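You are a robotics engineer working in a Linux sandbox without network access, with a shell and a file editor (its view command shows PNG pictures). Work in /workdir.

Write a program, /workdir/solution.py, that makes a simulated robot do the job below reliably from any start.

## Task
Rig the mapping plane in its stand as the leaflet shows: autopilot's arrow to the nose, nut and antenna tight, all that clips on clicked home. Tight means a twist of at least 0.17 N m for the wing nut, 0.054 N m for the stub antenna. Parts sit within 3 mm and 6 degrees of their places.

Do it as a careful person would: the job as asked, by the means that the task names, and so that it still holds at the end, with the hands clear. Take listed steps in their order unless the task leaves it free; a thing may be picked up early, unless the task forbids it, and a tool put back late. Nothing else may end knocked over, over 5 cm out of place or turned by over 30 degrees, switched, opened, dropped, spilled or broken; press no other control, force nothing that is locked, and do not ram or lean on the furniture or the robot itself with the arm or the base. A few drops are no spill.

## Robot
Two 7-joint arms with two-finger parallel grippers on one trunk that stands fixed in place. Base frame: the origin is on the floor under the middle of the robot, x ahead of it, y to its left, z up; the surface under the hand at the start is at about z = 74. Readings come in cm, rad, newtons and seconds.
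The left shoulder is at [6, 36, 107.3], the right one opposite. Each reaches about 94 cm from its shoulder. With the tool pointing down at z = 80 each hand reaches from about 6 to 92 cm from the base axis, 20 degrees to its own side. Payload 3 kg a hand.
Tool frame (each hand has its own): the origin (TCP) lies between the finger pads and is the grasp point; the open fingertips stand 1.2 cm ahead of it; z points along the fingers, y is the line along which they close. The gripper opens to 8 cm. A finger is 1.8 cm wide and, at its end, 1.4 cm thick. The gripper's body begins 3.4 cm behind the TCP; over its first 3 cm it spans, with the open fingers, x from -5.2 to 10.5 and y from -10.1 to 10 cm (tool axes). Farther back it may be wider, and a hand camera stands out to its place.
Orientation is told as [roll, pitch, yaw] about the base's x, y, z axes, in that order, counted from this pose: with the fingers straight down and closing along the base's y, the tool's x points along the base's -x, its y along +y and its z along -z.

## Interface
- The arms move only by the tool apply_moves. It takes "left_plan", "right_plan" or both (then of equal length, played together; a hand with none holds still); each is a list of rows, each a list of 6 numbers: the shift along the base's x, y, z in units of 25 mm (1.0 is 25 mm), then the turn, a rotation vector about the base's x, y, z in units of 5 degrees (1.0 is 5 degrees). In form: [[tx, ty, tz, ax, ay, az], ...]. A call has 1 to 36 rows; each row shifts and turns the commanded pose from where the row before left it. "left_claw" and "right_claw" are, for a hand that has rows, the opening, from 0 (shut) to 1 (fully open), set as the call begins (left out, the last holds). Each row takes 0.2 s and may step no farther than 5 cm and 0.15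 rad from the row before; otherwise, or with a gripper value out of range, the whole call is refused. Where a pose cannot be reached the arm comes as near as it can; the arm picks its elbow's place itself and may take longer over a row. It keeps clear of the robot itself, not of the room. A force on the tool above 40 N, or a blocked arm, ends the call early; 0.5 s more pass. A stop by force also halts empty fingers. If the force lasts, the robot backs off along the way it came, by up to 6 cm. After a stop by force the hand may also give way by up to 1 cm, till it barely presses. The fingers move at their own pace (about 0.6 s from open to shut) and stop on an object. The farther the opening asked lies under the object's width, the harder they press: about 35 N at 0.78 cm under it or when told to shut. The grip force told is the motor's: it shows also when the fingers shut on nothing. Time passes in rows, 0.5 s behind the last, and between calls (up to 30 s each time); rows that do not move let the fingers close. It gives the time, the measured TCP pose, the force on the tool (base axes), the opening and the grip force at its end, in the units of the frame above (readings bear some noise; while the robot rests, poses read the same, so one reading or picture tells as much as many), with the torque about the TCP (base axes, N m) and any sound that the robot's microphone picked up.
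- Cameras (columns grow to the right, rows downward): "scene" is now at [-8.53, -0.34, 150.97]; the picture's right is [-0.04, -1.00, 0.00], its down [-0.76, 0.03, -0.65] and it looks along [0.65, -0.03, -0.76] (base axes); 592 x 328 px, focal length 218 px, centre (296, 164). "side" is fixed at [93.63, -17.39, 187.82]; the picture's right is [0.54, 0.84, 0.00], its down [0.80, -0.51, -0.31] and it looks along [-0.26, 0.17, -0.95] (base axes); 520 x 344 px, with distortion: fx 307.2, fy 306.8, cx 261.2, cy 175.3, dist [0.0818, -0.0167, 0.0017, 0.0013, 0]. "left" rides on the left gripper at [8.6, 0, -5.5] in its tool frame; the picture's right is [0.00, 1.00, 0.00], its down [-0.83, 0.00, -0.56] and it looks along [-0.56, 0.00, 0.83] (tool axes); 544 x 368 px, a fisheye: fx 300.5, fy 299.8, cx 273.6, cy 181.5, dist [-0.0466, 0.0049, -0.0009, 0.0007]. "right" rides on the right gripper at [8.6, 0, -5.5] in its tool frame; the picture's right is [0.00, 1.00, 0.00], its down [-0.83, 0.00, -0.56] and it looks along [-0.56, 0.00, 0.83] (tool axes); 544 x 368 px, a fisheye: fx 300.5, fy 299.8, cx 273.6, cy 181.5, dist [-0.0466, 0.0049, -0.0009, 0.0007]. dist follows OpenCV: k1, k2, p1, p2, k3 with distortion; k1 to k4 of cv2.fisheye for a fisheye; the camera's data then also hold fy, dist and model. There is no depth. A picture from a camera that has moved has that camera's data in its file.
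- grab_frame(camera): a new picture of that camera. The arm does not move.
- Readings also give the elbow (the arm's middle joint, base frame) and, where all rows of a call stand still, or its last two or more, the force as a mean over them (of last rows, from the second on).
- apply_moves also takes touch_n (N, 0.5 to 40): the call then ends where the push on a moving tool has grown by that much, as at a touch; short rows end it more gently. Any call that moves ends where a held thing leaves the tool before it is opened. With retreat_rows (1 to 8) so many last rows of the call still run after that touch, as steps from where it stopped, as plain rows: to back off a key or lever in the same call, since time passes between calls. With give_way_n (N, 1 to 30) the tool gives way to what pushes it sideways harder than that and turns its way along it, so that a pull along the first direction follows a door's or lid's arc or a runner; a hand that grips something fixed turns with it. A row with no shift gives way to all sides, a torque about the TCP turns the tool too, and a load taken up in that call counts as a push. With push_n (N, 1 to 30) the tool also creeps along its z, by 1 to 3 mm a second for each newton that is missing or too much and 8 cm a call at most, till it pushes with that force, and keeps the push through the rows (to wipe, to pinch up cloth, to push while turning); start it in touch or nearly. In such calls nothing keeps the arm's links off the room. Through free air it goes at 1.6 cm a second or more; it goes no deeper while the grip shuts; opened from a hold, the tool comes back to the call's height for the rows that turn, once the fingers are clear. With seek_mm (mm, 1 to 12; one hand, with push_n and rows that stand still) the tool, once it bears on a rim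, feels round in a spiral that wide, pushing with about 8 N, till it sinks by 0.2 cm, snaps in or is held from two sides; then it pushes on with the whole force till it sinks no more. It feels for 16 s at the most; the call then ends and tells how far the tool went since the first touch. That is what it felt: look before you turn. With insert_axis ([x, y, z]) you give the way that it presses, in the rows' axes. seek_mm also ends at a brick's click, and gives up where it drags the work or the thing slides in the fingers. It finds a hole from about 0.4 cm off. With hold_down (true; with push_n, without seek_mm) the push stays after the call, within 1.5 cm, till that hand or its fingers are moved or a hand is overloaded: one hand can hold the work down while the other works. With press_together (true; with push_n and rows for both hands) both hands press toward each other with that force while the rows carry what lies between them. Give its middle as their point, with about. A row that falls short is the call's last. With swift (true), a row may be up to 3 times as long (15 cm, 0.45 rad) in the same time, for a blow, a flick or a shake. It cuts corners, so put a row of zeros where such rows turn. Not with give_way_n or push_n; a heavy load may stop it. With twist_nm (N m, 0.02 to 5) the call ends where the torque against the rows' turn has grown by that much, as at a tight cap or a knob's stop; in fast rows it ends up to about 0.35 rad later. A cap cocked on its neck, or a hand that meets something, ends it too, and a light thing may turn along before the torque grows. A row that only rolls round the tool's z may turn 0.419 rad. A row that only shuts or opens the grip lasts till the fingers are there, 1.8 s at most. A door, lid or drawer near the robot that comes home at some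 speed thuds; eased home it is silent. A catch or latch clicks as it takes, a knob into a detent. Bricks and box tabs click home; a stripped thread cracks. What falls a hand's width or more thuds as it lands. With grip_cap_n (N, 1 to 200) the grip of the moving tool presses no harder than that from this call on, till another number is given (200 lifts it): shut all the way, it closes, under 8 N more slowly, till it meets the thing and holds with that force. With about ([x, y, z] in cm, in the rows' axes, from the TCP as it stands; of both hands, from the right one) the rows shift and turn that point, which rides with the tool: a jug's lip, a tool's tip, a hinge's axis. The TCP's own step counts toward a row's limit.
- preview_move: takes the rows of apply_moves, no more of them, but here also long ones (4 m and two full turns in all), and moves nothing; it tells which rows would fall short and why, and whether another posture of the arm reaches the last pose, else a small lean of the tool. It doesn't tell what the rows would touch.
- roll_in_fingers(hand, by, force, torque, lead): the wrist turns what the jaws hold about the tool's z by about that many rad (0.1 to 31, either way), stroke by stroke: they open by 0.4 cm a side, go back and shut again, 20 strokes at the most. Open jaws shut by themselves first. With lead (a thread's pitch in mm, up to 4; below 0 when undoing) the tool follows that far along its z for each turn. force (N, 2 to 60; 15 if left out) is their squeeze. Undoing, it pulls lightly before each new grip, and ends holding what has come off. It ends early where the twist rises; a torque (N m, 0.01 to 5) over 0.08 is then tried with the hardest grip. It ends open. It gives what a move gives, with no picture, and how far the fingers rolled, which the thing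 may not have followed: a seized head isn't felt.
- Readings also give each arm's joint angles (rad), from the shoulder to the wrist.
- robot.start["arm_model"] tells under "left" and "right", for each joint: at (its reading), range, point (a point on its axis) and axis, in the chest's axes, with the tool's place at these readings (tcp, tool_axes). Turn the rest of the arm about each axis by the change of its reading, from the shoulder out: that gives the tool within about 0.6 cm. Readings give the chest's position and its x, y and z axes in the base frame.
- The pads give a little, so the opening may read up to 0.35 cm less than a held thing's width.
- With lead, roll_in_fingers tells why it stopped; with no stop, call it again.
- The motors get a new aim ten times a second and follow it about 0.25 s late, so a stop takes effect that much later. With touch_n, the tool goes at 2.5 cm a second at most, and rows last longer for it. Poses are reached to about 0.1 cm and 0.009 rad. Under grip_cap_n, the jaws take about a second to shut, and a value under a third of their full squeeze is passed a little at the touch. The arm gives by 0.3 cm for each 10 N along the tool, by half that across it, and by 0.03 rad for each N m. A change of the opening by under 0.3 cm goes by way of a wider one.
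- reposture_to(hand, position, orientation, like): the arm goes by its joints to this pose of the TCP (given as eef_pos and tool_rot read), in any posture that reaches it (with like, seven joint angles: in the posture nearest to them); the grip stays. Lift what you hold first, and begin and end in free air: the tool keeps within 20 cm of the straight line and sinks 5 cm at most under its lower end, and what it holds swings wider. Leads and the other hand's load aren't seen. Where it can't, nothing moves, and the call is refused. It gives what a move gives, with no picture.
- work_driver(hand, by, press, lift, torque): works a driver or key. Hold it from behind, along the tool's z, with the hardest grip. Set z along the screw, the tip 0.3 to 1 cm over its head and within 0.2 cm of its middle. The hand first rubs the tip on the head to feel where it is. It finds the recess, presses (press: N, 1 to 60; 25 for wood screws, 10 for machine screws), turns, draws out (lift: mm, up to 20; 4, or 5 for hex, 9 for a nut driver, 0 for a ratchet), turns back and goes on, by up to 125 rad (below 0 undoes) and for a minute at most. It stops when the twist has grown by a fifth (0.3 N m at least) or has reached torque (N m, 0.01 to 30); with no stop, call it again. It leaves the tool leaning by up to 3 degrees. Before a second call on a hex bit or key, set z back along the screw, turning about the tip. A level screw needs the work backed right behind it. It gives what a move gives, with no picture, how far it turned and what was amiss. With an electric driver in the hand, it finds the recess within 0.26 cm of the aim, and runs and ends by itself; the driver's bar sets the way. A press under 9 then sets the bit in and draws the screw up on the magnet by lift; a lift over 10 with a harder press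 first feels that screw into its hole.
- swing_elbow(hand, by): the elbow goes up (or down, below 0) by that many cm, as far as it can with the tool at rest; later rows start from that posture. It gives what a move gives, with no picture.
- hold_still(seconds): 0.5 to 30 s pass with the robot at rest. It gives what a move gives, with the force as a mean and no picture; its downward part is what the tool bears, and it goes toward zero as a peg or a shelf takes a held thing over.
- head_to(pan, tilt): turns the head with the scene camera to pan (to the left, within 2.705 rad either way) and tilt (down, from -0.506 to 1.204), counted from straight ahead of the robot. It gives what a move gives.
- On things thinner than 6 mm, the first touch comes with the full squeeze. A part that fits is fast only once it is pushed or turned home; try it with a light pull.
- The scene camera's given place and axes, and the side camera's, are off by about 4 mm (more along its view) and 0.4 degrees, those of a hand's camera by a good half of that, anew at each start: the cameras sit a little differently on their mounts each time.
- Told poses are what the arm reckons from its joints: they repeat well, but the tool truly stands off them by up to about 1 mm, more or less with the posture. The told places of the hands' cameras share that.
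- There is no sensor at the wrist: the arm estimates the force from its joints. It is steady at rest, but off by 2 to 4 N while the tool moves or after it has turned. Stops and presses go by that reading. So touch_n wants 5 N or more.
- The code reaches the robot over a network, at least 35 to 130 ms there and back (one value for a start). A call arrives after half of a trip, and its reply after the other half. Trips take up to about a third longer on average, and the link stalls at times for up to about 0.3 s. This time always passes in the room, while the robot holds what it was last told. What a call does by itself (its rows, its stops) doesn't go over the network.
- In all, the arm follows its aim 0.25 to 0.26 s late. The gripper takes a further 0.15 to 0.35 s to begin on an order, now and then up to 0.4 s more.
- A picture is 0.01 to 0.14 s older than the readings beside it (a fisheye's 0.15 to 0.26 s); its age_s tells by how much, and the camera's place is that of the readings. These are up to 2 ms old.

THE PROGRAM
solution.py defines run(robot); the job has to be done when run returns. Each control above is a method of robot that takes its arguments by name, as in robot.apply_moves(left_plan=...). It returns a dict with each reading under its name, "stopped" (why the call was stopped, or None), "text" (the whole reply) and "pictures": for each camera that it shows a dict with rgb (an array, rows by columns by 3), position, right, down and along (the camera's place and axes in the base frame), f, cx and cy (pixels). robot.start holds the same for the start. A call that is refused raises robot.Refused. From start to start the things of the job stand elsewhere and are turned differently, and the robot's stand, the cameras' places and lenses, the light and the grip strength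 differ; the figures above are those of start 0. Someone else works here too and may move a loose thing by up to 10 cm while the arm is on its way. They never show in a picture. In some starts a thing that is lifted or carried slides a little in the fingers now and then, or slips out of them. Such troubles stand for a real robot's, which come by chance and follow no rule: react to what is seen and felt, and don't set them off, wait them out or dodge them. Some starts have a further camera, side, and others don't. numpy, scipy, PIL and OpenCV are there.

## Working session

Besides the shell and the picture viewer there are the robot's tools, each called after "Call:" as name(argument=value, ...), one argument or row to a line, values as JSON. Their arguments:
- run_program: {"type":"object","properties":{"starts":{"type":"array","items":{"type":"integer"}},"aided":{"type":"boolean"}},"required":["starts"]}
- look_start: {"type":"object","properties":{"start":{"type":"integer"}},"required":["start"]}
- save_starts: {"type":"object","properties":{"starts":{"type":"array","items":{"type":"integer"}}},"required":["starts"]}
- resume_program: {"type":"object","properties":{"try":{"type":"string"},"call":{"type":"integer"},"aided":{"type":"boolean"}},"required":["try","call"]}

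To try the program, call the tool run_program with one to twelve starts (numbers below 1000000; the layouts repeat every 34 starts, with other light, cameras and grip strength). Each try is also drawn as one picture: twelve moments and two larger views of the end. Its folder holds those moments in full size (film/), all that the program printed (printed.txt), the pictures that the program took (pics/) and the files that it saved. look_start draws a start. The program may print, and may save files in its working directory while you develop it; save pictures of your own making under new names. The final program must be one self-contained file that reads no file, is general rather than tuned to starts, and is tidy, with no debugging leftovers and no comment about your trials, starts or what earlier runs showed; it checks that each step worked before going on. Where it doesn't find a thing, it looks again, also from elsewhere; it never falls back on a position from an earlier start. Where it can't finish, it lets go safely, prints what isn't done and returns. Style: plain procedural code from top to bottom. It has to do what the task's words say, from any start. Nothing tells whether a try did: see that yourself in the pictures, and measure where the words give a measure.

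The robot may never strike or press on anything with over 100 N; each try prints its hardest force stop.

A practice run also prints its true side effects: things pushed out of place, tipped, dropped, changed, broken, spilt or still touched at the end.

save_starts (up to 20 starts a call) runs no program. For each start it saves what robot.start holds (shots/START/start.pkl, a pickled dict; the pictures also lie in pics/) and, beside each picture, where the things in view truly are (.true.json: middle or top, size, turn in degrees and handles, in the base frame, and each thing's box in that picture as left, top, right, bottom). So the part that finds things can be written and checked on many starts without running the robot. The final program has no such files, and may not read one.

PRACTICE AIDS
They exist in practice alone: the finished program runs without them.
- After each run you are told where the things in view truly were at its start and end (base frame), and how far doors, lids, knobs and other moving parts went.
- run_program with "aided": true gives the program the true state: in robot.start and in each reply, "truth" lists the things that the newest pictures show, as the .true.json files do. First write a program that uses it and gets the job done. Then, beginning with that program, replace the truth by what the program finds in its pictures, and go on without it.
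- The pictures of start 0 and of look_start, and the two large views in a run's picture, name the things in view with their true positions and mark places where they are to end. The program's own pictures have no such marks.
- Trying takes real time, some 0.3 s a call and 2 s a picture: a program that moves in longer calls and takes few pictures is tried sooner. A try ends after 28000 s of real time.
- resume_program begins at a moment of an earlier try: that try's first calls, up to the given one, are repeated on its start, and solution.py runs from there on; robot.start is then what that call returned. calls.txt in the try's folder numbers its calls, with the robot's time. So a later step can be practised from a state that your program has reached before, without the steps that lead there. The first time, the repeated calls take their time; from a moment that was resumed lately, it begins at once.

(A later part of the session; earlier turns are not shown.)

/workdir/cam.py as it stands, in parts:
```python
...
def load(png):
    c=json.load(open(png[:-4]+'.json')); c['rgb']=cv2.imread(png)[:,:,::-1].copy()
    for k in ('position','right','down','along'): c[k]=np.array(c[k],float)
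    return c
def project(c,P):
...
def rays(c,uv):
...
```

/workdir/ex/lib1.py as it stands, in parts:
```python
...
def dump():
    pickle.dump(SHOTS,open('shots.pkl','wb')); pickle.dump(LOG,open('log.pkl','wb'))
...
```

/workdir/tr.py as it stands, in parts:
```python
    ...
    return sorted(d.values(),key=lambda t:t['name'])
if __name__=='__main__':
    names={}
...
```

Call:
run_program(
  starts=[0],
)

```text
start 0: the program ran to its end; ended at 248 s after 148 calls; force stops 0; side effects: none; picture: runs/004_start0/film.png
truly, at the start (base frame, cm): plane battery middle [50.7, 21.3, 75.7], turned -116.0 degrees; mapping camera middle [47.4, 30.6, 75.7], turned -39.0 degrees; autopilot middle [38.3, 31.4, 75.6], turned 179.0 degrees; red-banded wing middle [55.5, -41.6, 75.9], turned -162.0 degrees; wing servo middle [63.1, 43.6, 75.4], turned 111.0 degrees; green-banded wing middle [71.9, 51.0, 76.2], turned -1.0 degrees; wing servo middle [70.4, 32.7, 75.4], turned -147.0 degrees; wing clamp middle [81.4, 44.6, 74.4], turned -145.0 degrees; tailplane middle [87.2, -25.7, 74.4], turned 38.0 degrees; bay hatch middle [72.7, 22.3, 75.6], turned -95.0 degrees; gps puck middle [42.0, 36.6, 74.7], turned 3.0 degrees; wing nut middle [77.0, 30.2, 74.8], turned -60.0 degrees; tail fin middle [52.3, -2.6, 78.1], turned -97.0 degrees; stub antenna middle [52.4, 1.3, 77.0], turned 23.0 degrees; motor pod middle [40.0, -2.9, 75.7], turned 35.0 degrees; motor pod middle [45.7, -18.6, 75.7], turned -140.0 degrees
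truly, at the end (base frame, cm): plane battery middle [50.7, 21.3, 75.7], turned -116.0 degrees; mapping camera middle [47.4, 30.6, 75.7], turned -39.0 degrees; autopilot middle [38.3, 31.4, 75.6], turned 179.0 degrees; red-banded wing middle [55.5, -41.6, 75.9], turned -162.0 degrees; wing servo middle [63.1, 43.6, 75.4], turned 111.0 degrees; green-banded wing middle [71.9, 51.0, 76.2], turned -1.0 degrees; wing servo middle [70.4, 32.7, 75.4], turned -147.0 degrees; wing clamp middle [81.4, 44.6, 74.4], turned -145.0 degrees; tailplane middle [87.2, -25.7, 74.4], turned 38.0 degrees; bay hatch middle [72.7, 22.3, 75.6], turned -95.0 degrees; gps puck middle [42.0, 36.6, 74.7], turned 3.0 degrees; wing nut middle [77.0, 30.2, 74.8], turned -60.0 degrees; tail fin middle [52.3, -2.6, 78.1], turned -97.0 degrees; stub antenna middle [52.4, 1.3, 77.0], turned 23.0 degrees; motor pod middle [40.0, -2.9, 75.7], turned 35.0 degrees; motor pod middle [45.7, -18.6, 75.7], turned -140.0 degrees
 -0.28  0.23  2.42  0.07  0.99 -0.26] rt 2.2
right go [ 50 -20 100] err [-0.07  0.01 -0.02] [-0.002 -0.002 -0.003] F [-0.4, -1.4, 0.5] w 8.0 t 194.8 q [ 0.28 -0.14  0.07  2.43  0.01  0.85  0.35] rt 1.3
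right go [ 45.68 -18.6   83.  ] err [0.06 0.01 0.06] [-0.     0.004  0.007] F [-0.1, -0.1, 0.6] w 8.0 t 196.5 q [ 0.3   0.18  0.1   2.62 -0.05  0.36  0.44] rt 1.6
right go [ 45.7  -18.62  83.  ] err [ 0.03 -0.03 -0.09] [ 0.001  0.002 -0.004] F [1.0, 1.4, -1.4] w 8.0 t 200.0 q [ 0.05  0.19  0.33  2.61 -0.17  0.35 -1.04] rt 2.5
right go [ 45.72 -18.6   83.  ] err [ 0.02  0.03 -0.05] [0.002 0.002 0.002] F [2.0, -1.3, -1.6] w 8.0 t 203.4 q [-0.23  0.22  0.58  2.6  -0.33  0.37 -2.49] rt 2.9
right go [52.14 -1.   85.5 ] err [ 0.01 -0.1   0.02] [-0.002 -0.002 -0.002] F [-1.8, 0.4, 1.5] w 8.0 t 209.0 q [ 0.57  0.42  0.08  2.12 -0.06  0.61  0.69] rt 4.3
right go [52.3  -1.16 85.5 ] err [ 0.03  0.02 -0.01] [-0.004  0.004  0.004] F [0.9, -0.5, -1.8] w 8.0 t 212.4 q [ 0.31  0.44  0.33  2.1  -0.24  0.64 -0.77] rt 2.4
right go [52.46 -1.   85.5 ] err [-0.08 -0.06  0.03] [-0.003  0.    -0.002] F [1.7, 0.0, -2.2] w 8.0 t 215.9 q [ 0.04  0.51  0.61  2.09 -0.47  0.68 -2.18] rt 2.8
right go [68.16 -5.   85.5 ] err [ 0.16  0.1  -0.01] [-0.003  0.002  0.002] F [-2.3, -1.2, 1.7] w 8.0 t 221.5 q [ 0.47  0.71 -0.01  1.6   0.    0.84  0.46] rt 4.4
right go [69.   -5.84 85.5 ] err [ 0.03 -0.06  0.  ] [ 0.003 -0.004  0.002] F [2.2, -0.2, -1.2] w 8.0 t 224.9 q [ 0.21  0.74  0.28  1.58 -0.25  0.85 -0.99] rt 2.6
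right go [69.84 -5.   85.5 ] err [0.01 0.   0.  ] [-0.004 -0.003 -0.006] F [1.5, -0.5, -3.0] w 8.0 t 228.3 q [ 0.02  0.84  0.55  1.51 -0.51  0.94 -2.41] rt 2.6
right go [ 55.68 -41.6   83.  ] err [-0.11  0.05  0.  ] [ 0.    -0.004  0.002] F [-0.5, 0.4, 1.9] w 8.0 t 234.0 q [-0.07  0.3  -0.04  2.4   0.03  0.43 -0.14] rt 4.0
right go [ 55.5  -41.42  83.  ] err [-0.02  0.01  0.  ] [-0.003 -0.003  0.003] F [1.3, -0.8, -1.0] w 8.0 t 237.4 q [-0.36  0.31  0.23  2.4  -0.17  0.44 -1.56] rt 2.7
right go [ 55.32 -41.6   83.  ] err [ 0.02 -0.03 -0.01] [-0.005  0.005 -0.009] F [2.0, -0.6, -2.8] w 8.0 t 240.8 q [-0.64  0.35  0.48  2.39 -0.36  0.47 -2.99] rt 2.9
right go [ 70 -30  92] err [0.11 0.15 0.02] [-0.009  0.007  0.007] F [-1.1, 0.0, 1.4] w 8.0 t 246.1 q [ 0.07  0.46  0.03  1.83 -0.03  0.86  0.11] rt 4.2
right go [ 85.69 -25.7   83.89] err [-0.02 -0.03 -0.09] [ 0.005 -0.003  0.   ] F [-0.1, -0.9, 1.5] w 8.0 t 248.2 q [ 0.12  1.23  0.03  0.69 -0.02  1.22  0.13] rt 1.6
1797978335.676529
```

```bash
cd /workdir; ls runs/004_start0; head -32 runs/004_start0/printed.txt; df -h . | tail -1
cat > sh.py <<'E'
import pickle,sys,cv2,numpy as np
def shots(run):
    import glob
    return pickle.load(open(glob.glob(f'/workdir/runs/{int(run):03d}_*/shots.pkl')[0],'rb'))
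def sheet(ims,cols,out):
    H=max(i.shape[0] for i in ims); W=max(i.shape[1] for i in ims); rows=-(-len(ims)//cols)
    o=np.zeros((H*rows,W*cols,3),np.uint8)
    for k,i in enumerate(ims): o[k//cols*H:k//cols*H+i.shape[0],k%cols*W:k%cols*W+i.shape[1]]=i
    cv2.imwrite(out,o[:,:,::-1])
if __name__=='__main__':
    S=shots(sys.argv[1]); sc=float(sys.argv[2]); cols=int(sys.argv[3]); ims=[]
    for a in sys.argv[4:]:
        p=a.split(':'); 
        ids=range(int(p[0].split('-')[0]),int(p[0].split('-')[-1])+1)
        for i in ids:
            im=S[i]['rgb']
            if len(p)>1: x0,y0,x1,y1=map(int,p[1].split(',')); im=im[y0:y1,x0:x1]
            if len(p)>2: im=(255*(im/255.)**float(p[2])).astype(np.uint8)
            im=cv2.resize(im,None,fx=sc,fy=sc,interpolation=cv2.INTER_CUBIC if sc>=1 else cv2.INTER_AREA)
            cv2.putText(im,f"{i} {S[i].get('tag','')}",(4,14),0,0.5,(255,255,0),1); ims.append(im)
    sheet(ims,cols,'v/a.png')
E
python3 sh.py 4 1 3 0-11
```

```text
calls.txt
film
film.png
log.pkl
pics
printed.txt
shots.pkl
solution.py
/workdir/runs/004_start0 2 1797978039.6360757
right go [ 50 -45 109] err [-0.03  0.    0.01] [ 0.002 -0.     0.002] F [-0.3, 0.7, 0.3] w 8.0 t 2.0 q [ 0.07 -0.32 -0.26  2.36 -0.09  1.1  -0.13] rt 1.9
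left go [50 10 96] err [-0.07  0.02 -0.01] [0.002 0.    0.002] F [0.4, 0.0, 0.6] w 8.0 t 3.7 q [ 0.27  0.04  0.27  2.33 -0.02  0.77  0.55] rt 1.5
zero [49.97, 10.02, 96.01] [0.0, 0.0, 0.0] [2.5, -0.7, 1.7] 4.5
zero [49.97, 10.02, 96.01] [0.0, 0.0, 0.0] [2.9, -0.9, 1.1] 5.3
zero [49.97, 10.02, 96.01] [0.0, 0.0, 0.0] [3.0, -1.0, 0.9] 6.0
tiny [49.97, 10.02, 96.01] [0.0, 0.0, 0.0] [2.8, -1.4, 0.7] 6.8
tiny [49.97, 10.02, 96.01] [0.0, 0.0, 0.0] [2.4, -1.3, 0.6] 7.6
tiny [50.07, 10.03, 96.0] [0.0, 0.0, 0.0] [1.1, -0.5, 0.6] 8.3
tiny [50.08, 10.12, 96.0] [0.0, 0.0, 0.0] [2.1, -0.3, 0.2] 9.1
tiny [50.07, 10.12, 96.0] [0.0, 0.0, 0.0] [1.8, -0.5, 0.2] 9.8
tiny [50.06, 10.02, 95.99] [0.0, 0.0, 0.0] [1.7, 0.2, 0.3] 10.6
tiny [49.98, 10.03, 96.01] [0.0, 0.0, 0.0] [1.9, 0.0, 0.4] 11.4
tiny [49.98, 10.03, 96.01] [0.0, 0.0, 0.0] [1.7, 0.6, 0.0] 12.1
left go [50 10 96] err [-0.02  0.03  0.01] [0. 0. 0.] F [1.5, 0.7, 0.2] w 8.0 t 12.9 q [ 0.26  0.04  0.27  2.33 -0.02  0.77  0.55] rt 0.6
left go [50 10 96] err [-0.04 -0.07 -0.01] [0. 0. 0.] F [-0.1, -0.2, 0.4] w 8.0 t 13.7 q [ 0.27  0.04  0.27  2.33 -0.02  0.77  0.55] rt 0.6
left go [50 10 96] err [0.08 0.04 0.  ] [0. 0. 0.] F [-0.5, -1.1, 1.2] w 8.0 t 14.4 q [ 0.26  0.05  0.27  2.33 -0.02  0.77  0.55] rt 0.6
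left go [50 10 94] err [-0.02 -0.06 -0.04] [0. 0. 0.] F [0.5, 0.9, -0.1] w 8.0 t 16.0 q [ 0.27  0.09  0.27  2.34 -0.03  0.72  0.56] rt 1.3
left go [50 10 93] err [-0.03  0.04  0.03] [0. 0. 0.] F [0.6, 0.0, 1.2] w 8.0 t 17.0 q [ 0.27  0.1   0.26  2.35 -0.04  0.7   0.56] rt 1.4
left go [50 10 92] err [-0.01 -0.03  0.  ] [0. 0. 0.] F [1.3, 1.3, 1.9] w 8.0 t 18.1 q [ 0.27  0.13  0.26  2.35 -0.05  0.67  0.57] rt 1.2
left go [50 10 91] err [-0.01  0.01  0.02] [0. 0. 0.] F [1.2, -1.0, 3.4] w 8.0 t 19.3 q [ 0.27  0.15  0.26  2.35 -0.06  0.65  0.58] rt 1.0
left go [43.16  9.5  88.5 ] err [ 0.02  0.05 -0.03] [0. 0. 0.] F [-0.1, 1.3, 1.7] w 8.0 t 20.7 q [ 0.31  0.07  0.3   2.55 -0.04  0.52  0.65] rt 1.1
left go [51.16  9.5  88.5 ] err [ 0.05 -0.01  0.04] [0. 0. 0.] F [0.9, 1.0, 1.5] w 8.0 t 22.1 q [ 0.28  0.23  0.25  2.31 -0.1   0.6   0.6 ] rt 1.1
left go [61.36  9.4  88.5 ] err [-0.05 -0.01 -0.02] [0. 0. 0.] F [1.2, 0.5, 1.9] w 8.0 t 23.7 q [ 0.26  0.45  0.2   1.97 -0.13  0.73  0.53] rt 1.3
left go [68.86  9.4  88.5 ] err [-0.03 -0.02  0.03] [0. 0. 0.] F [1.8, -0.9, 0.3] w 8.0 t 25.2 q [ 0.25  0.63  0.18  1.66 -0.14  0.86  0.48] rt 1.2
left go [76.52  9.4  88.5 ] err [0.01 0.02 0.03] [0. 0. 0.] F [0.9, 0.8, 0.8] w 8.0 t 26.6 q [ 0.25  0.87  0.16  1.24 -0.14  1.04  0.43] rt 1.1
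left go [44.   10.34 88.5 ] err [ 0.05  0.08 -0.04] [0.005 0.002 0.004] F [4.8, 1.7, 1.7] w 8.0 t 30.0 q [ 0.01  0.09  0.57  2.53 -0.1   0.54 -0.9 ] rt 3.0
left go [52.   10.34 88.5 ] err [ 0.01 -0.05  0.01] [-0.002 -0.     0.001] F [2.6, 0.8, 0.1] w 8.0 t 31.5 q [ 0.    0.26  0.5   2.3  -0.22  0.61 -0.91] rt 1.1
left go [60.5   8.54 88.5 ] err [ 0.01  0.03 -0.06] [-0.002  0.001  0.001] F [0.9, 1.6, 4.3] w 8.0 t 32.9 q [ 0.04  0.48  0.44  1.98 -0.29  0.74 -0.92] rt 1.0
left go [68.    8.54 88.5 ] err [-0.06 -0.02  0.06] [-0.002 -0.003 -0.007] F [2.3, 1.0, 2.5] w 8.0 t 34.3 q [ 0.07  0.65  0.4   1.69 -0.31  0.87 -0.98] rt 1.3
left go [76.    8.88 88.5 ] err [0.   0.04 0.  ] [-0.002  0.002 -0.   ] F [2.6, 3.5, 0.9] w 8.0 t 35.7 q [ 0.12  0.88  0.36  1.26 -0.32  1.05 -1.05] rt 1.1
left go [42.46  9.5  85.  ] err [0.09 0.01 0.02] [-0.002 -0.     0.002] F [3.8, 2.5, 5.4] w 8.0 t 39.2 q [-0.32  0.26  0.88  2.55 -0.44  0.47 -2.2 ] rt 2.4
/dev/vda        252G  1.6G   80G   2% /
```

View /workdir/v/a.png

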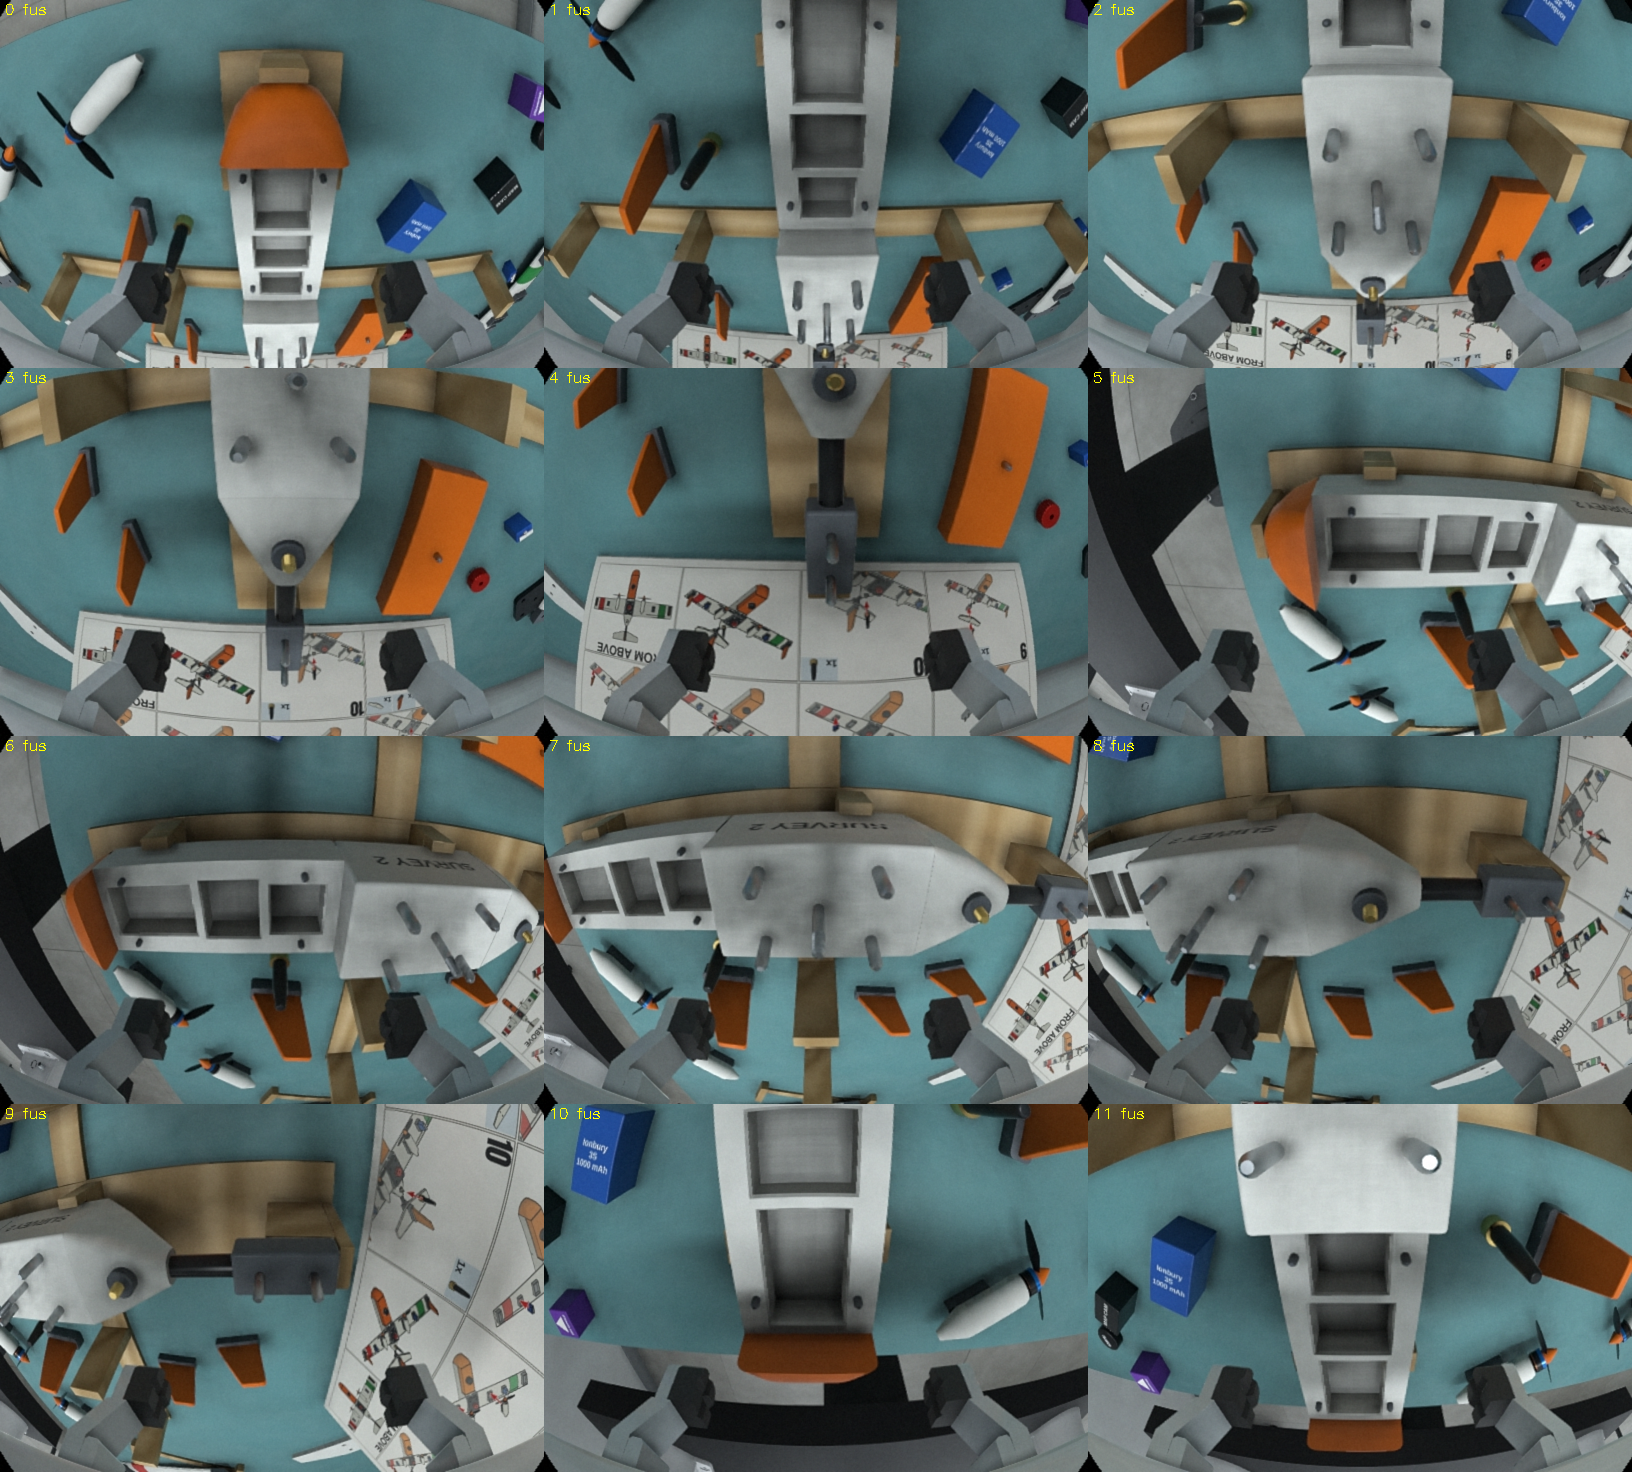

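```bash
cd /workdir; cat > crop.py <<'E'
from sh import *
from cam import *
def vcam(c,P,half,n=400):
    """virtual pinhole view centred on P, up = world z"""
    d=np.array(P,float)-c['position']; D=np.linalg.norm(d); a=d/D
    r=np.cross(a,[0,0,1.]); 
    if np.linalg.norm(r)<0.05: r=-c['right']+a*(a@c['right'])
    r/=np.linalg.norm(r); dn=np.cross(a,r)
    v=dict(position=c['position'],right=r,down=dn,along=a,f=n/2*D/half,cx=n/2,cy=n/2)
    U,V=np.meshgrid(np.arange(n),np.arange(n))
    uv=project(c,c['position']+rays(v,np.stack([U,V],-1))).astype(np.float32)
    v['rgb']=cv2.remap(c['rgb'],uv[...,0],uv[...,1],cv2.INTER_CUBIC)
    return v
def gam(im,g=0.65): return (255*(im/255.)**g).astype(np.uint8)
E
python3 -c "
from crop import *
S=shots(4); print([(i,s['tag']) for i,s in enumerate(S)][20:])
L=[(22,[50.7,21.3,75.7],4),(25,[47.4,30.6,75.7],3.5),(28,[38.3,31.4,75.6],3),(28,[42,36.6,74.7],2.5),(31,[70.4,32.7,75.4],2.2),(34,[77,30.2,74.8],2),(37,[72.7,22.3,75.6],8),(40,[81.4,44.6,74.4],5.5),(49,[45.7,-18.6,75.7],6.5),(52,[52.3,-1.3,78],5.5)]
ims=[gam(vcam(S[i+k],P,h,260)['rgb']) for i,P,h in L for k in range(3)]
sheet(ims,6,'v/b.png')
"; python3 sh.py 4 1 3 43-48 58-59 61
```

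```text
[(20, 'fus'), (21, 'fus'), (22, 'battery'), (23, 'battery'), (24, 'battery'), (25, 'camera'), (26, 'camera'), (27, 'camera'), (28, 'autopilot'), (29, 'autopilot'), (30, 'autopilot'), (31, 'servo'), (32, 'servo'), (33, 'servo'), (34, 'nut'), (35, 'nut'), (36, 'nut'), (37, 'hatch'), (38, 'hatch'), (39, 'hatch'), (40, 'clamp'), (41, 'clamp'), (42, 'clamp'), (43, 'green'), (44, 'green'), (45, 'green'), (46, 'green'), (47, 'green'), (48, 'green'), (49, 'pod'), (50, 'pod'), (51, 'pod'), (52, 'fin'), (53, 'fin'), (54, 'fin'), (55, 'winglet'), (56, 'winglet'), (57, 'winglet'), (58, 'red'), (59, 'red'), (60, 'red'), (61, 'tailplane')]
```

View /workdir/v/b.png

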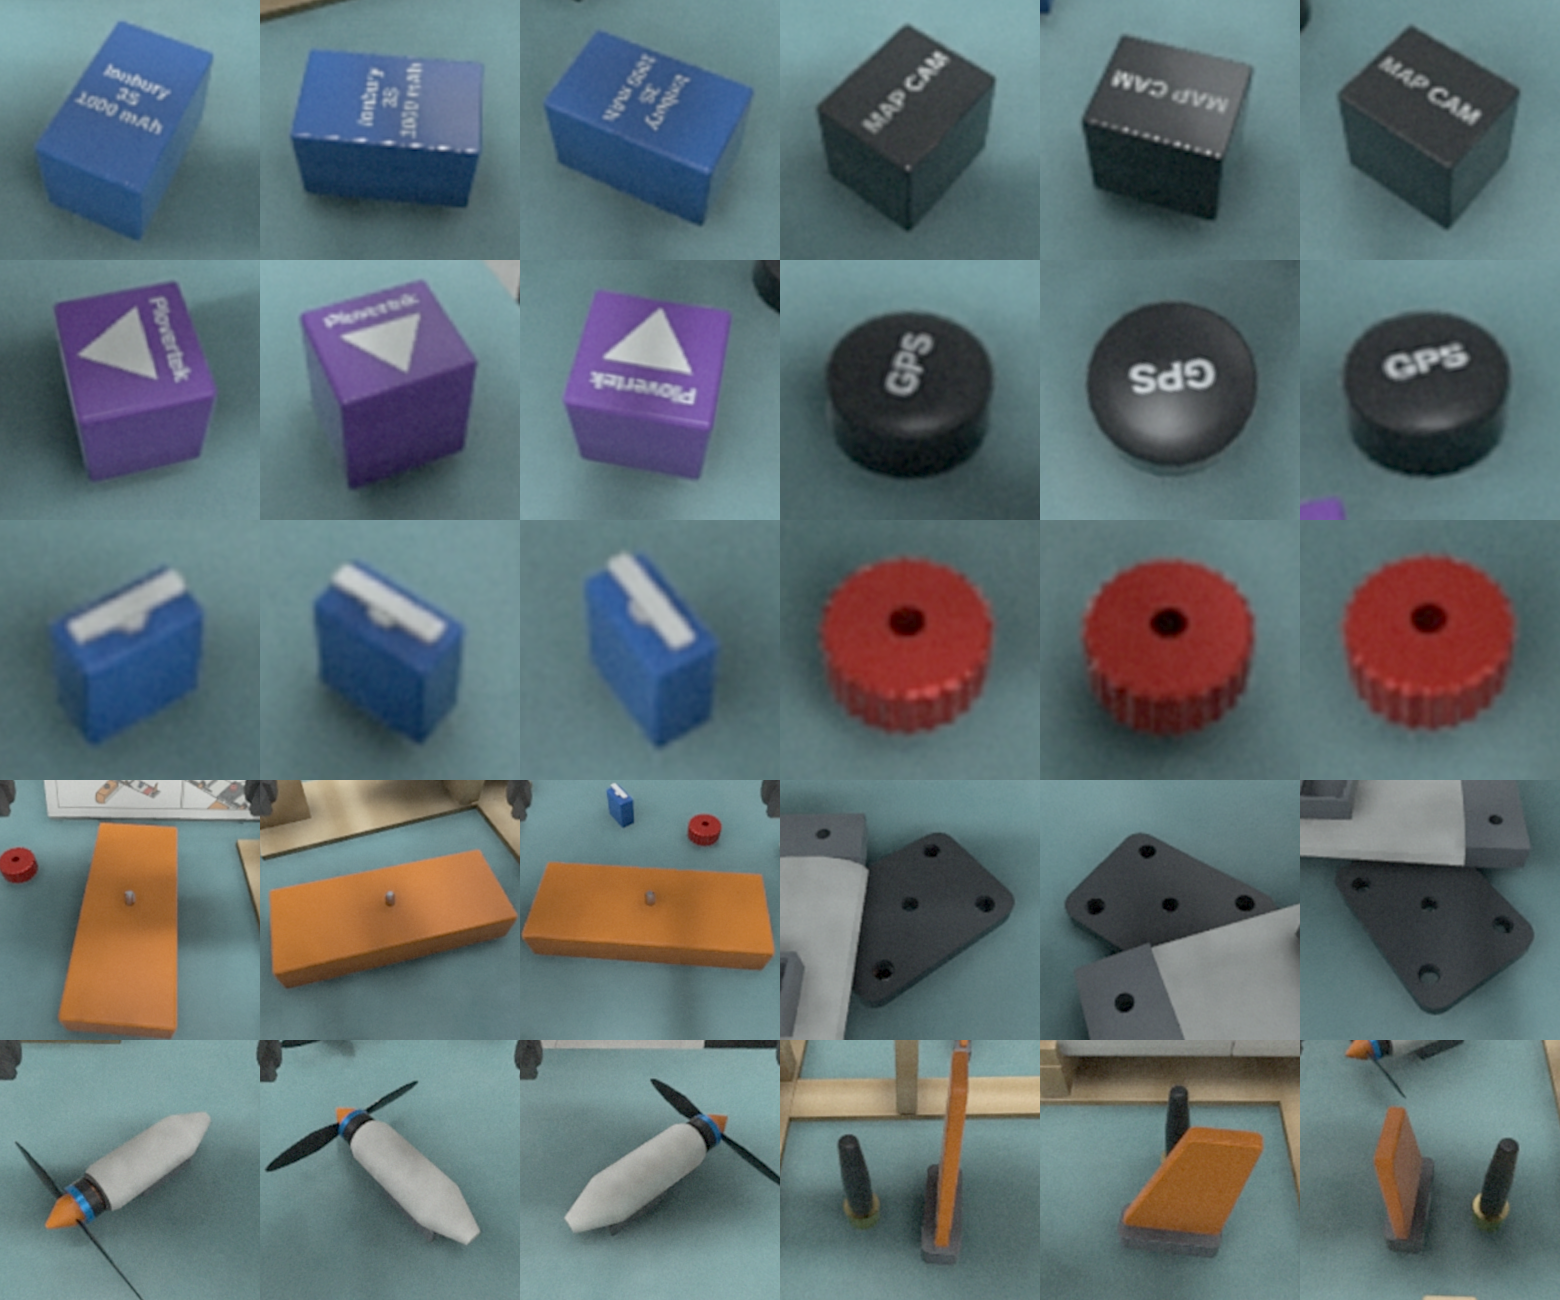

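View /workdir/v/a.png

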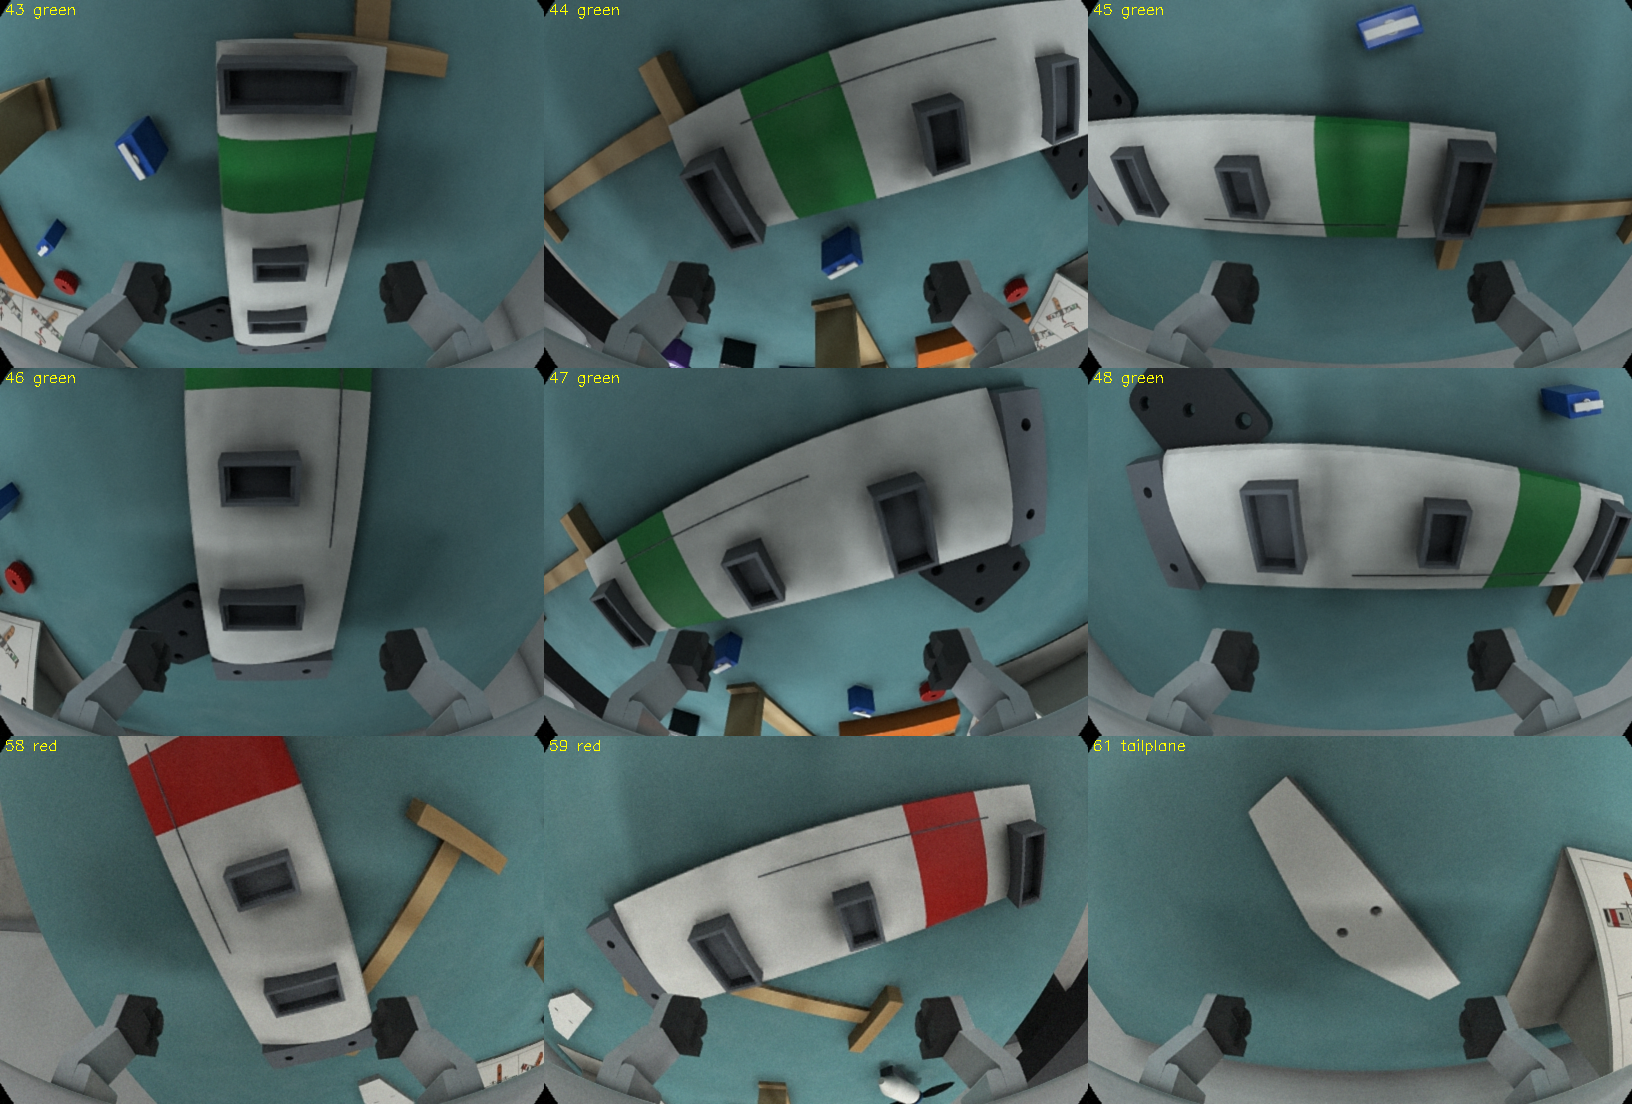

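```bash
cd /workdir; cat > ba.py <<'E'
from crop import *
from scipy.spatial.transform import Rotation as Rot
from scipy.optimize import least_squares
import os
S=shots(4)
def RC(c):
    R=np.array([c['right'],c['down'],c['along']]).T; U,_,V=np.linalg.svd(R); return U@V
DOWN=np.diag([-1.,1,-1])
for i in (0,5,10,30,50,55):
    c=S[i];h=c['hand'];R=Rot.from_euler('xyz',c['state'][h+'_tool_rot']).as_matrix()@DOWN
    print(np.round(R.T@(c['position']-c['state'][h+'_eef_pos']),3),np.round((R.T@RC(c)).T.ravel(),4))
if not os.path.exists('m.pkl'):
    sift=cv2.SIFT_create(contrastThreshold=0.015,enable_precise_upscale=True); F=[]
    for c in S:
        m=np.full((368,544),255,np.uint8); m[250:,:180]=0; m[250:,370:]=0; m[:6]=0; m[:,:8]=0;m[:,-8:]=0
        k,d=sift.detectAndCompute(cv2.cvtColor(c['rgb'],cv2.COLOR_RGB2GRAY),m); F.append((np.array([x.pt for x in k]),d))
    M=[]
    for i in range(len(S)):
        for j in range(i):
            b=S[i]['position']-S[j]['position']
            if np.linalg.norm(b)>25: continue
            mm=[a for a,b_ in cv2.BFMatcher().knnMatch(F[i][1],F[j][1],2) if a.distance<0.7*b_.distance]
            for a in mm:
                u,v=F[i][0][a.queryIdx],F[j][0][a.trainIdx]
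                P,e=tri((S[i],u),(S[j],v))
                if max(e)<8 and 72<P[2]<100 and np.linalg.norm(P-S[i]['position'])<40: M.append((i,j,*u,*v))
    pickle.dump(M,open('m.pkl','wb'))
M=np.unique(np.array(pickle.load(open('m.pkl','rb'))),axis=0); print(len(M))
I=M[:,0].astype(int);J=M[:,1].astype(int); H=np.array([c['hand']=='right' for c in S]).astype(int)
R0=np.array([RC(c) for c in S]);P0=np.array([c['position'] for c in S])
def cams(x):
    e=x[:12].reshape(2,6)[H]; v=x[16:].reshape(-1,6) if len(x)>16 else np.zeros((len(S),6))
    return Rot.from_rotvec(v[:,3:]).as_matrix()@R0@Rot.from_rotvec(e[:,3:]).as_matrix(),P0+np.einsum('nij,nj->ni',R0,e[:,:3])+v[:,:3]
def res(x,ki=1):
    R,P=cams(x); k=dict(S[0],right=np.eye(3)[0],down=np.eye(3)[1],along=np.eye(3)[2]); k['f']+=x[12];k['fy']+=x[12];k['cx']+=x[13];k['cy']+=x[14];k['dist']=k['dist']+[x[15]*.01,0,0,0]
    a=np.einsum('nij,nj->ni',R[I],rays(k,M[:,2:4]));b=np.einsum('nij,nj->ni',R[J],rays(k,M[:,4:6]));t=P[I]-P[J]
    na=np.cross(t,a);nb=np.cross(t,b); r=(na*b).sum(1)/np.sqrt((na**2).sum(1)+(nb**2).sum(1))*300
    r=np.sign(r)*np.sqrt(2*np.log1p((r/SC)**2))
    pr=(x[16:].reshape(-1,6)/[.04,.04,.04,.001,.001,.001]).ravel()
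    return np.r_[r,x[12:16]/ki,pr,(x[:12].reshape(2,6)/[.25,.25,.4,.005,.005,.005]).ravel()]
x=np.zeros(16)
for SC in (3,1.5,0.7): x=least_squares(res,x,args=(0.001,),x_scale='jac').x
print(np.round(x,4),np.median(abs(res(x)[:len(M)])))
y=least_squares(res,x,args=(3,),x_scale='jac').x; print(np.round(y,4),np.median(abs(res(y)[:len(M)])))
x=least_squares(res,np.r_[x,np.zeros(6*len(S))],args=(0.001,),x_scale='jac',max_nfev=20).x; print(np.round(x[:16],4),np.median(abs(res(x)[:len(M)])),x[16:].reshape(-1,6).std(0))
pickle.dump(x[:12].reshape(2,6),open('he0.pkl','wb'))
E
time python3 ba.py
```

```text
[ 8.55  0.   -5.39] [ 1.000e-04  1.000e+00  3.000e-04 -8.270e-01  3.000e-04 -5.623e-01
 -5.623e-01 -2.000e-04  8.270e-01]
[ 8.547  0.051 -5.437] [-1.300e-03  1.000e+00  8.000e-04 -8.269e-01 -6.000e-04 -5.623e-01
 -5.623e-01 -1.400e-03  8.269e-01]
[ 8.55   0.034 -5.41 ] [-6.000e-04  1.000e+00  1.100e-03 -8.272e-01  1.000e-04 -5.619e-01
 -5.619e-01 -1.200e-03  8.272e-01]
[ 8.599  0.009 -5.403] [-0.0019  1.     -0.     -0.826  -0.0016 -0.5636 -0.5636 -0.001   0.826 ]
[ 8.585  0.038 -5.379] [ 2.000e-04  1.000e+00 -7.000e-04 -8.261e-01 -2.000e-04 -5.635e-01
 -5.635e-01  7.000e-04  8.261e-01]
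[ 8.631 -0.049 -5.373] [-4.000e-04  1.000e+00  7.000e-04 -8.265e-01  1.000e-04 -5.630e-01
 -5.630e-01 -8.000e-04  8.265e-01]
4803
[ 0.0015 -0.044   0.1261  0.0007 -0.0022  0.0034  0.3342  0.0171  0.0933
  0.0006 -0.0037 -0.0006  0.     -0.     -0.      0.    ] 0.5966393502792419
[ 8.5000e-03 -7.4700e-02  8.8500e-02  2.0000e-04 -3.7000e-03  3.6000e-03
  3.4100e-01 -1.0400e-02  7.0300e-02 -1.0000e-04 -5.3000e-03 -6.0000e-04
  1.0787e+00 -3.6350e-01 -1.3090e-01 -2.1310e-01] 0.5920953911952483
[ 0.0171 -0.0364  0.1555  0.0017 -0.0024  0.003   0.2843 -0.009   0.1281
  0.0013 -0.0013 -0.0024  0.      0.      0.      0.    ] 0.44734068867641585 [0.01871457 0.02175546 0.01864278 0.00030533 0.00033752 0.00041707]
real	0m25.888s
user	0m32.694s
sys	0m1.035s
```

```bash
cd /workdir; cat > meas.py <<'E'
from crop import *
from scipy.spatial.transform import Rotation as Rot
HE=pickle.load(open('he0.pkl','rb'))
def fix(c):
    R=np.array([c['right'],c['down'],c['along']]).T; U,_,V=np.linalg.svd(R); R=U@V
    e=HE[int(c['hand']=='right')]; c=dict(c); c['position']=c['position']+R@e[:3]; R=R@Rot.from_rotvec(e[3:]).as_matrix()
    c['right'],c['down'],c['along']=R.T; return c
def frame(x,y,z,yaw,pitch=0,roll=0):
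    T=np.eye(4); T[:3,:3]=Rot.from_euler('xyz',[roll,pitch,yaw],degrees=True).as_matrix(); T[:3,3]=x,y,z; return T
def plane(c,T,ax,rng,val,sc,g=0.7,grid=1):
    """ax e.g. 'xy': picture right = x, up = y; val = third coordinate"""
    a,b=['xyz'.index(k) for k in ax]; u=np.arange(rng[0],rng[1],1/sc); v=np.arange(rng[3],rng[2],-1/sc)
    P=np.full((len(v),len(u),3),float(val)); P[...,a]=u[None]; P[...,b]=v[:,None]
    uv=project(c,P@T[:3,:3].T+T[:3,3]).astype(np.float32)
    im=gam(cv2.remap(c['rgb'],uv[...,0],uv[...,1],cv2.INTER_CUBIC),g); o=im.copy()
    for k in np.arange(np.ceil(rng[0]),rng[1],grid):
        x=int(round((k-rng[0])*sc)); cv2.line(o,(x,0),(x,9999),(255,255,0),1)
    for k in np.arange(np.ceil(rng[2]),rng[3],grid):
        y=int(round((rng[3]-k)*sc)); cv2.line(o,(0,y),(9999,y),(255,255,0),1)
    im=cv2.addWeighted(im,.75,o,.25,0)
    for k in np.arange(np.ceil(rng[0]),rng[1],grid): cv2.putText(im,'%g'%k,(int((k-rng[0])*sc)+2,11),0,.4,(255,255,0),1)
    for k in np.arange(np.ceil(rng[2]),rng[3],grid): cv2.putText(im,'%g'%k,(1,int((rng[3]-k)*sc)-2),0,.4,(255,255,0),1)
    return im
def stack(ims,out='v/a.png',W=1600):
    rows=[];cur=[];w=0
    for i in ims:
        if w+i.shape[1]>W and cur: rows.append(cur);cur=[];w=0
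        cur.append(i);w+=i.shape[1]+3
    rows.append(cur); o=np.zeros((sum(max(i.shape[0] for i in r)+3 for r in rows),max(sum(i.shape[1]+3 for i in r) for r in rows),3),np.uint8);y=0
    for r in rows:
        x=0
        for i in r: o[y:y+i.shape[0],x:x+i.shape[1]]=i;x+=i.shape[1]+3
        y+=max(i.shape[0] for i in r)+3
    cv2.imwrite(out,o[:,:,::-1])
E
python3 -c "
from meas import *
np.set_printoptions(precision=2,suppress=True)
S=[fix(c) for c in shots(4)]
def t(*a): print(tri(*[(S[(y//368)*3+x//544],(x%544,y%368)) for x,y in a]))
t((378,229),(817,953)); t((330,158),(235,457),(762,967),(1430,1162)); t((1426,1160),(389,988));t((1378,229),(817,953));t((1330,158),(762,967),(1430,1162));t((1428,157),(748,892),(1246,1167))
t((235,457),(876,967),(1252,968));t((350,457),(886,892),(1234,897));t((289,563),(985,917),(1368,908),(114,1292));t((833,553),(258,1297),(1526,917));t((832,610),(320,1297),(1559,918))
T=frame(60.4,9.4,74,0)
stack([plane(S[i],T,'xy',r,z,48) for i,r,z in [(5,[-24,-3,-4.5,4.5],5.8),(19,[-20,-9,-4,4],5.8),(21,[-6,12,-4,4],8.4),(9,[5,20,-4,4],8.4)]]+[plane(S[i],T,'xz',r,y,48) for i,r,y in [(5,[-25,-10,0,10],2.8),(7,[-7,11,0,13],2.8),(7,[-5,10,6,13],0),(9,[6,20,5,12],0)]])
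"
```

```text
(array([54.96, 13.36, 81.62]), [97.7, 171.8])
(array([55.96,  8.55, 79.55]), [154.5, 167.0, 70.1, 51.2])
(array([57.87,  8.09, 84.2 ]), [5.9, 2.4])
(array([60.49,  9.96, 85.53]), [0.0, 0.0])
(array([58.04,  8.19, 84.46]), [1.1, 1.5, 4.1])
(array([58.  , 11.82, 84.4 ]), [1.9, 1.1, 2.2])
(array([63.03,  8.12, 84.5 ]), [0.5, 1.8, 1.5])
(array([63.04, 11.81, 84.42]), [1.7, 1.8, 2.8])
(array([68.31, 10.06, 83.24]), [2.2, 3.2, 5.7, 2.5])
(array([75.34, 10.06, 83.65]), [5.5, 1.6, 4.3])
(array([77.89, 10.05, 83.83]), [4.8, 1.1, 4.3])
```

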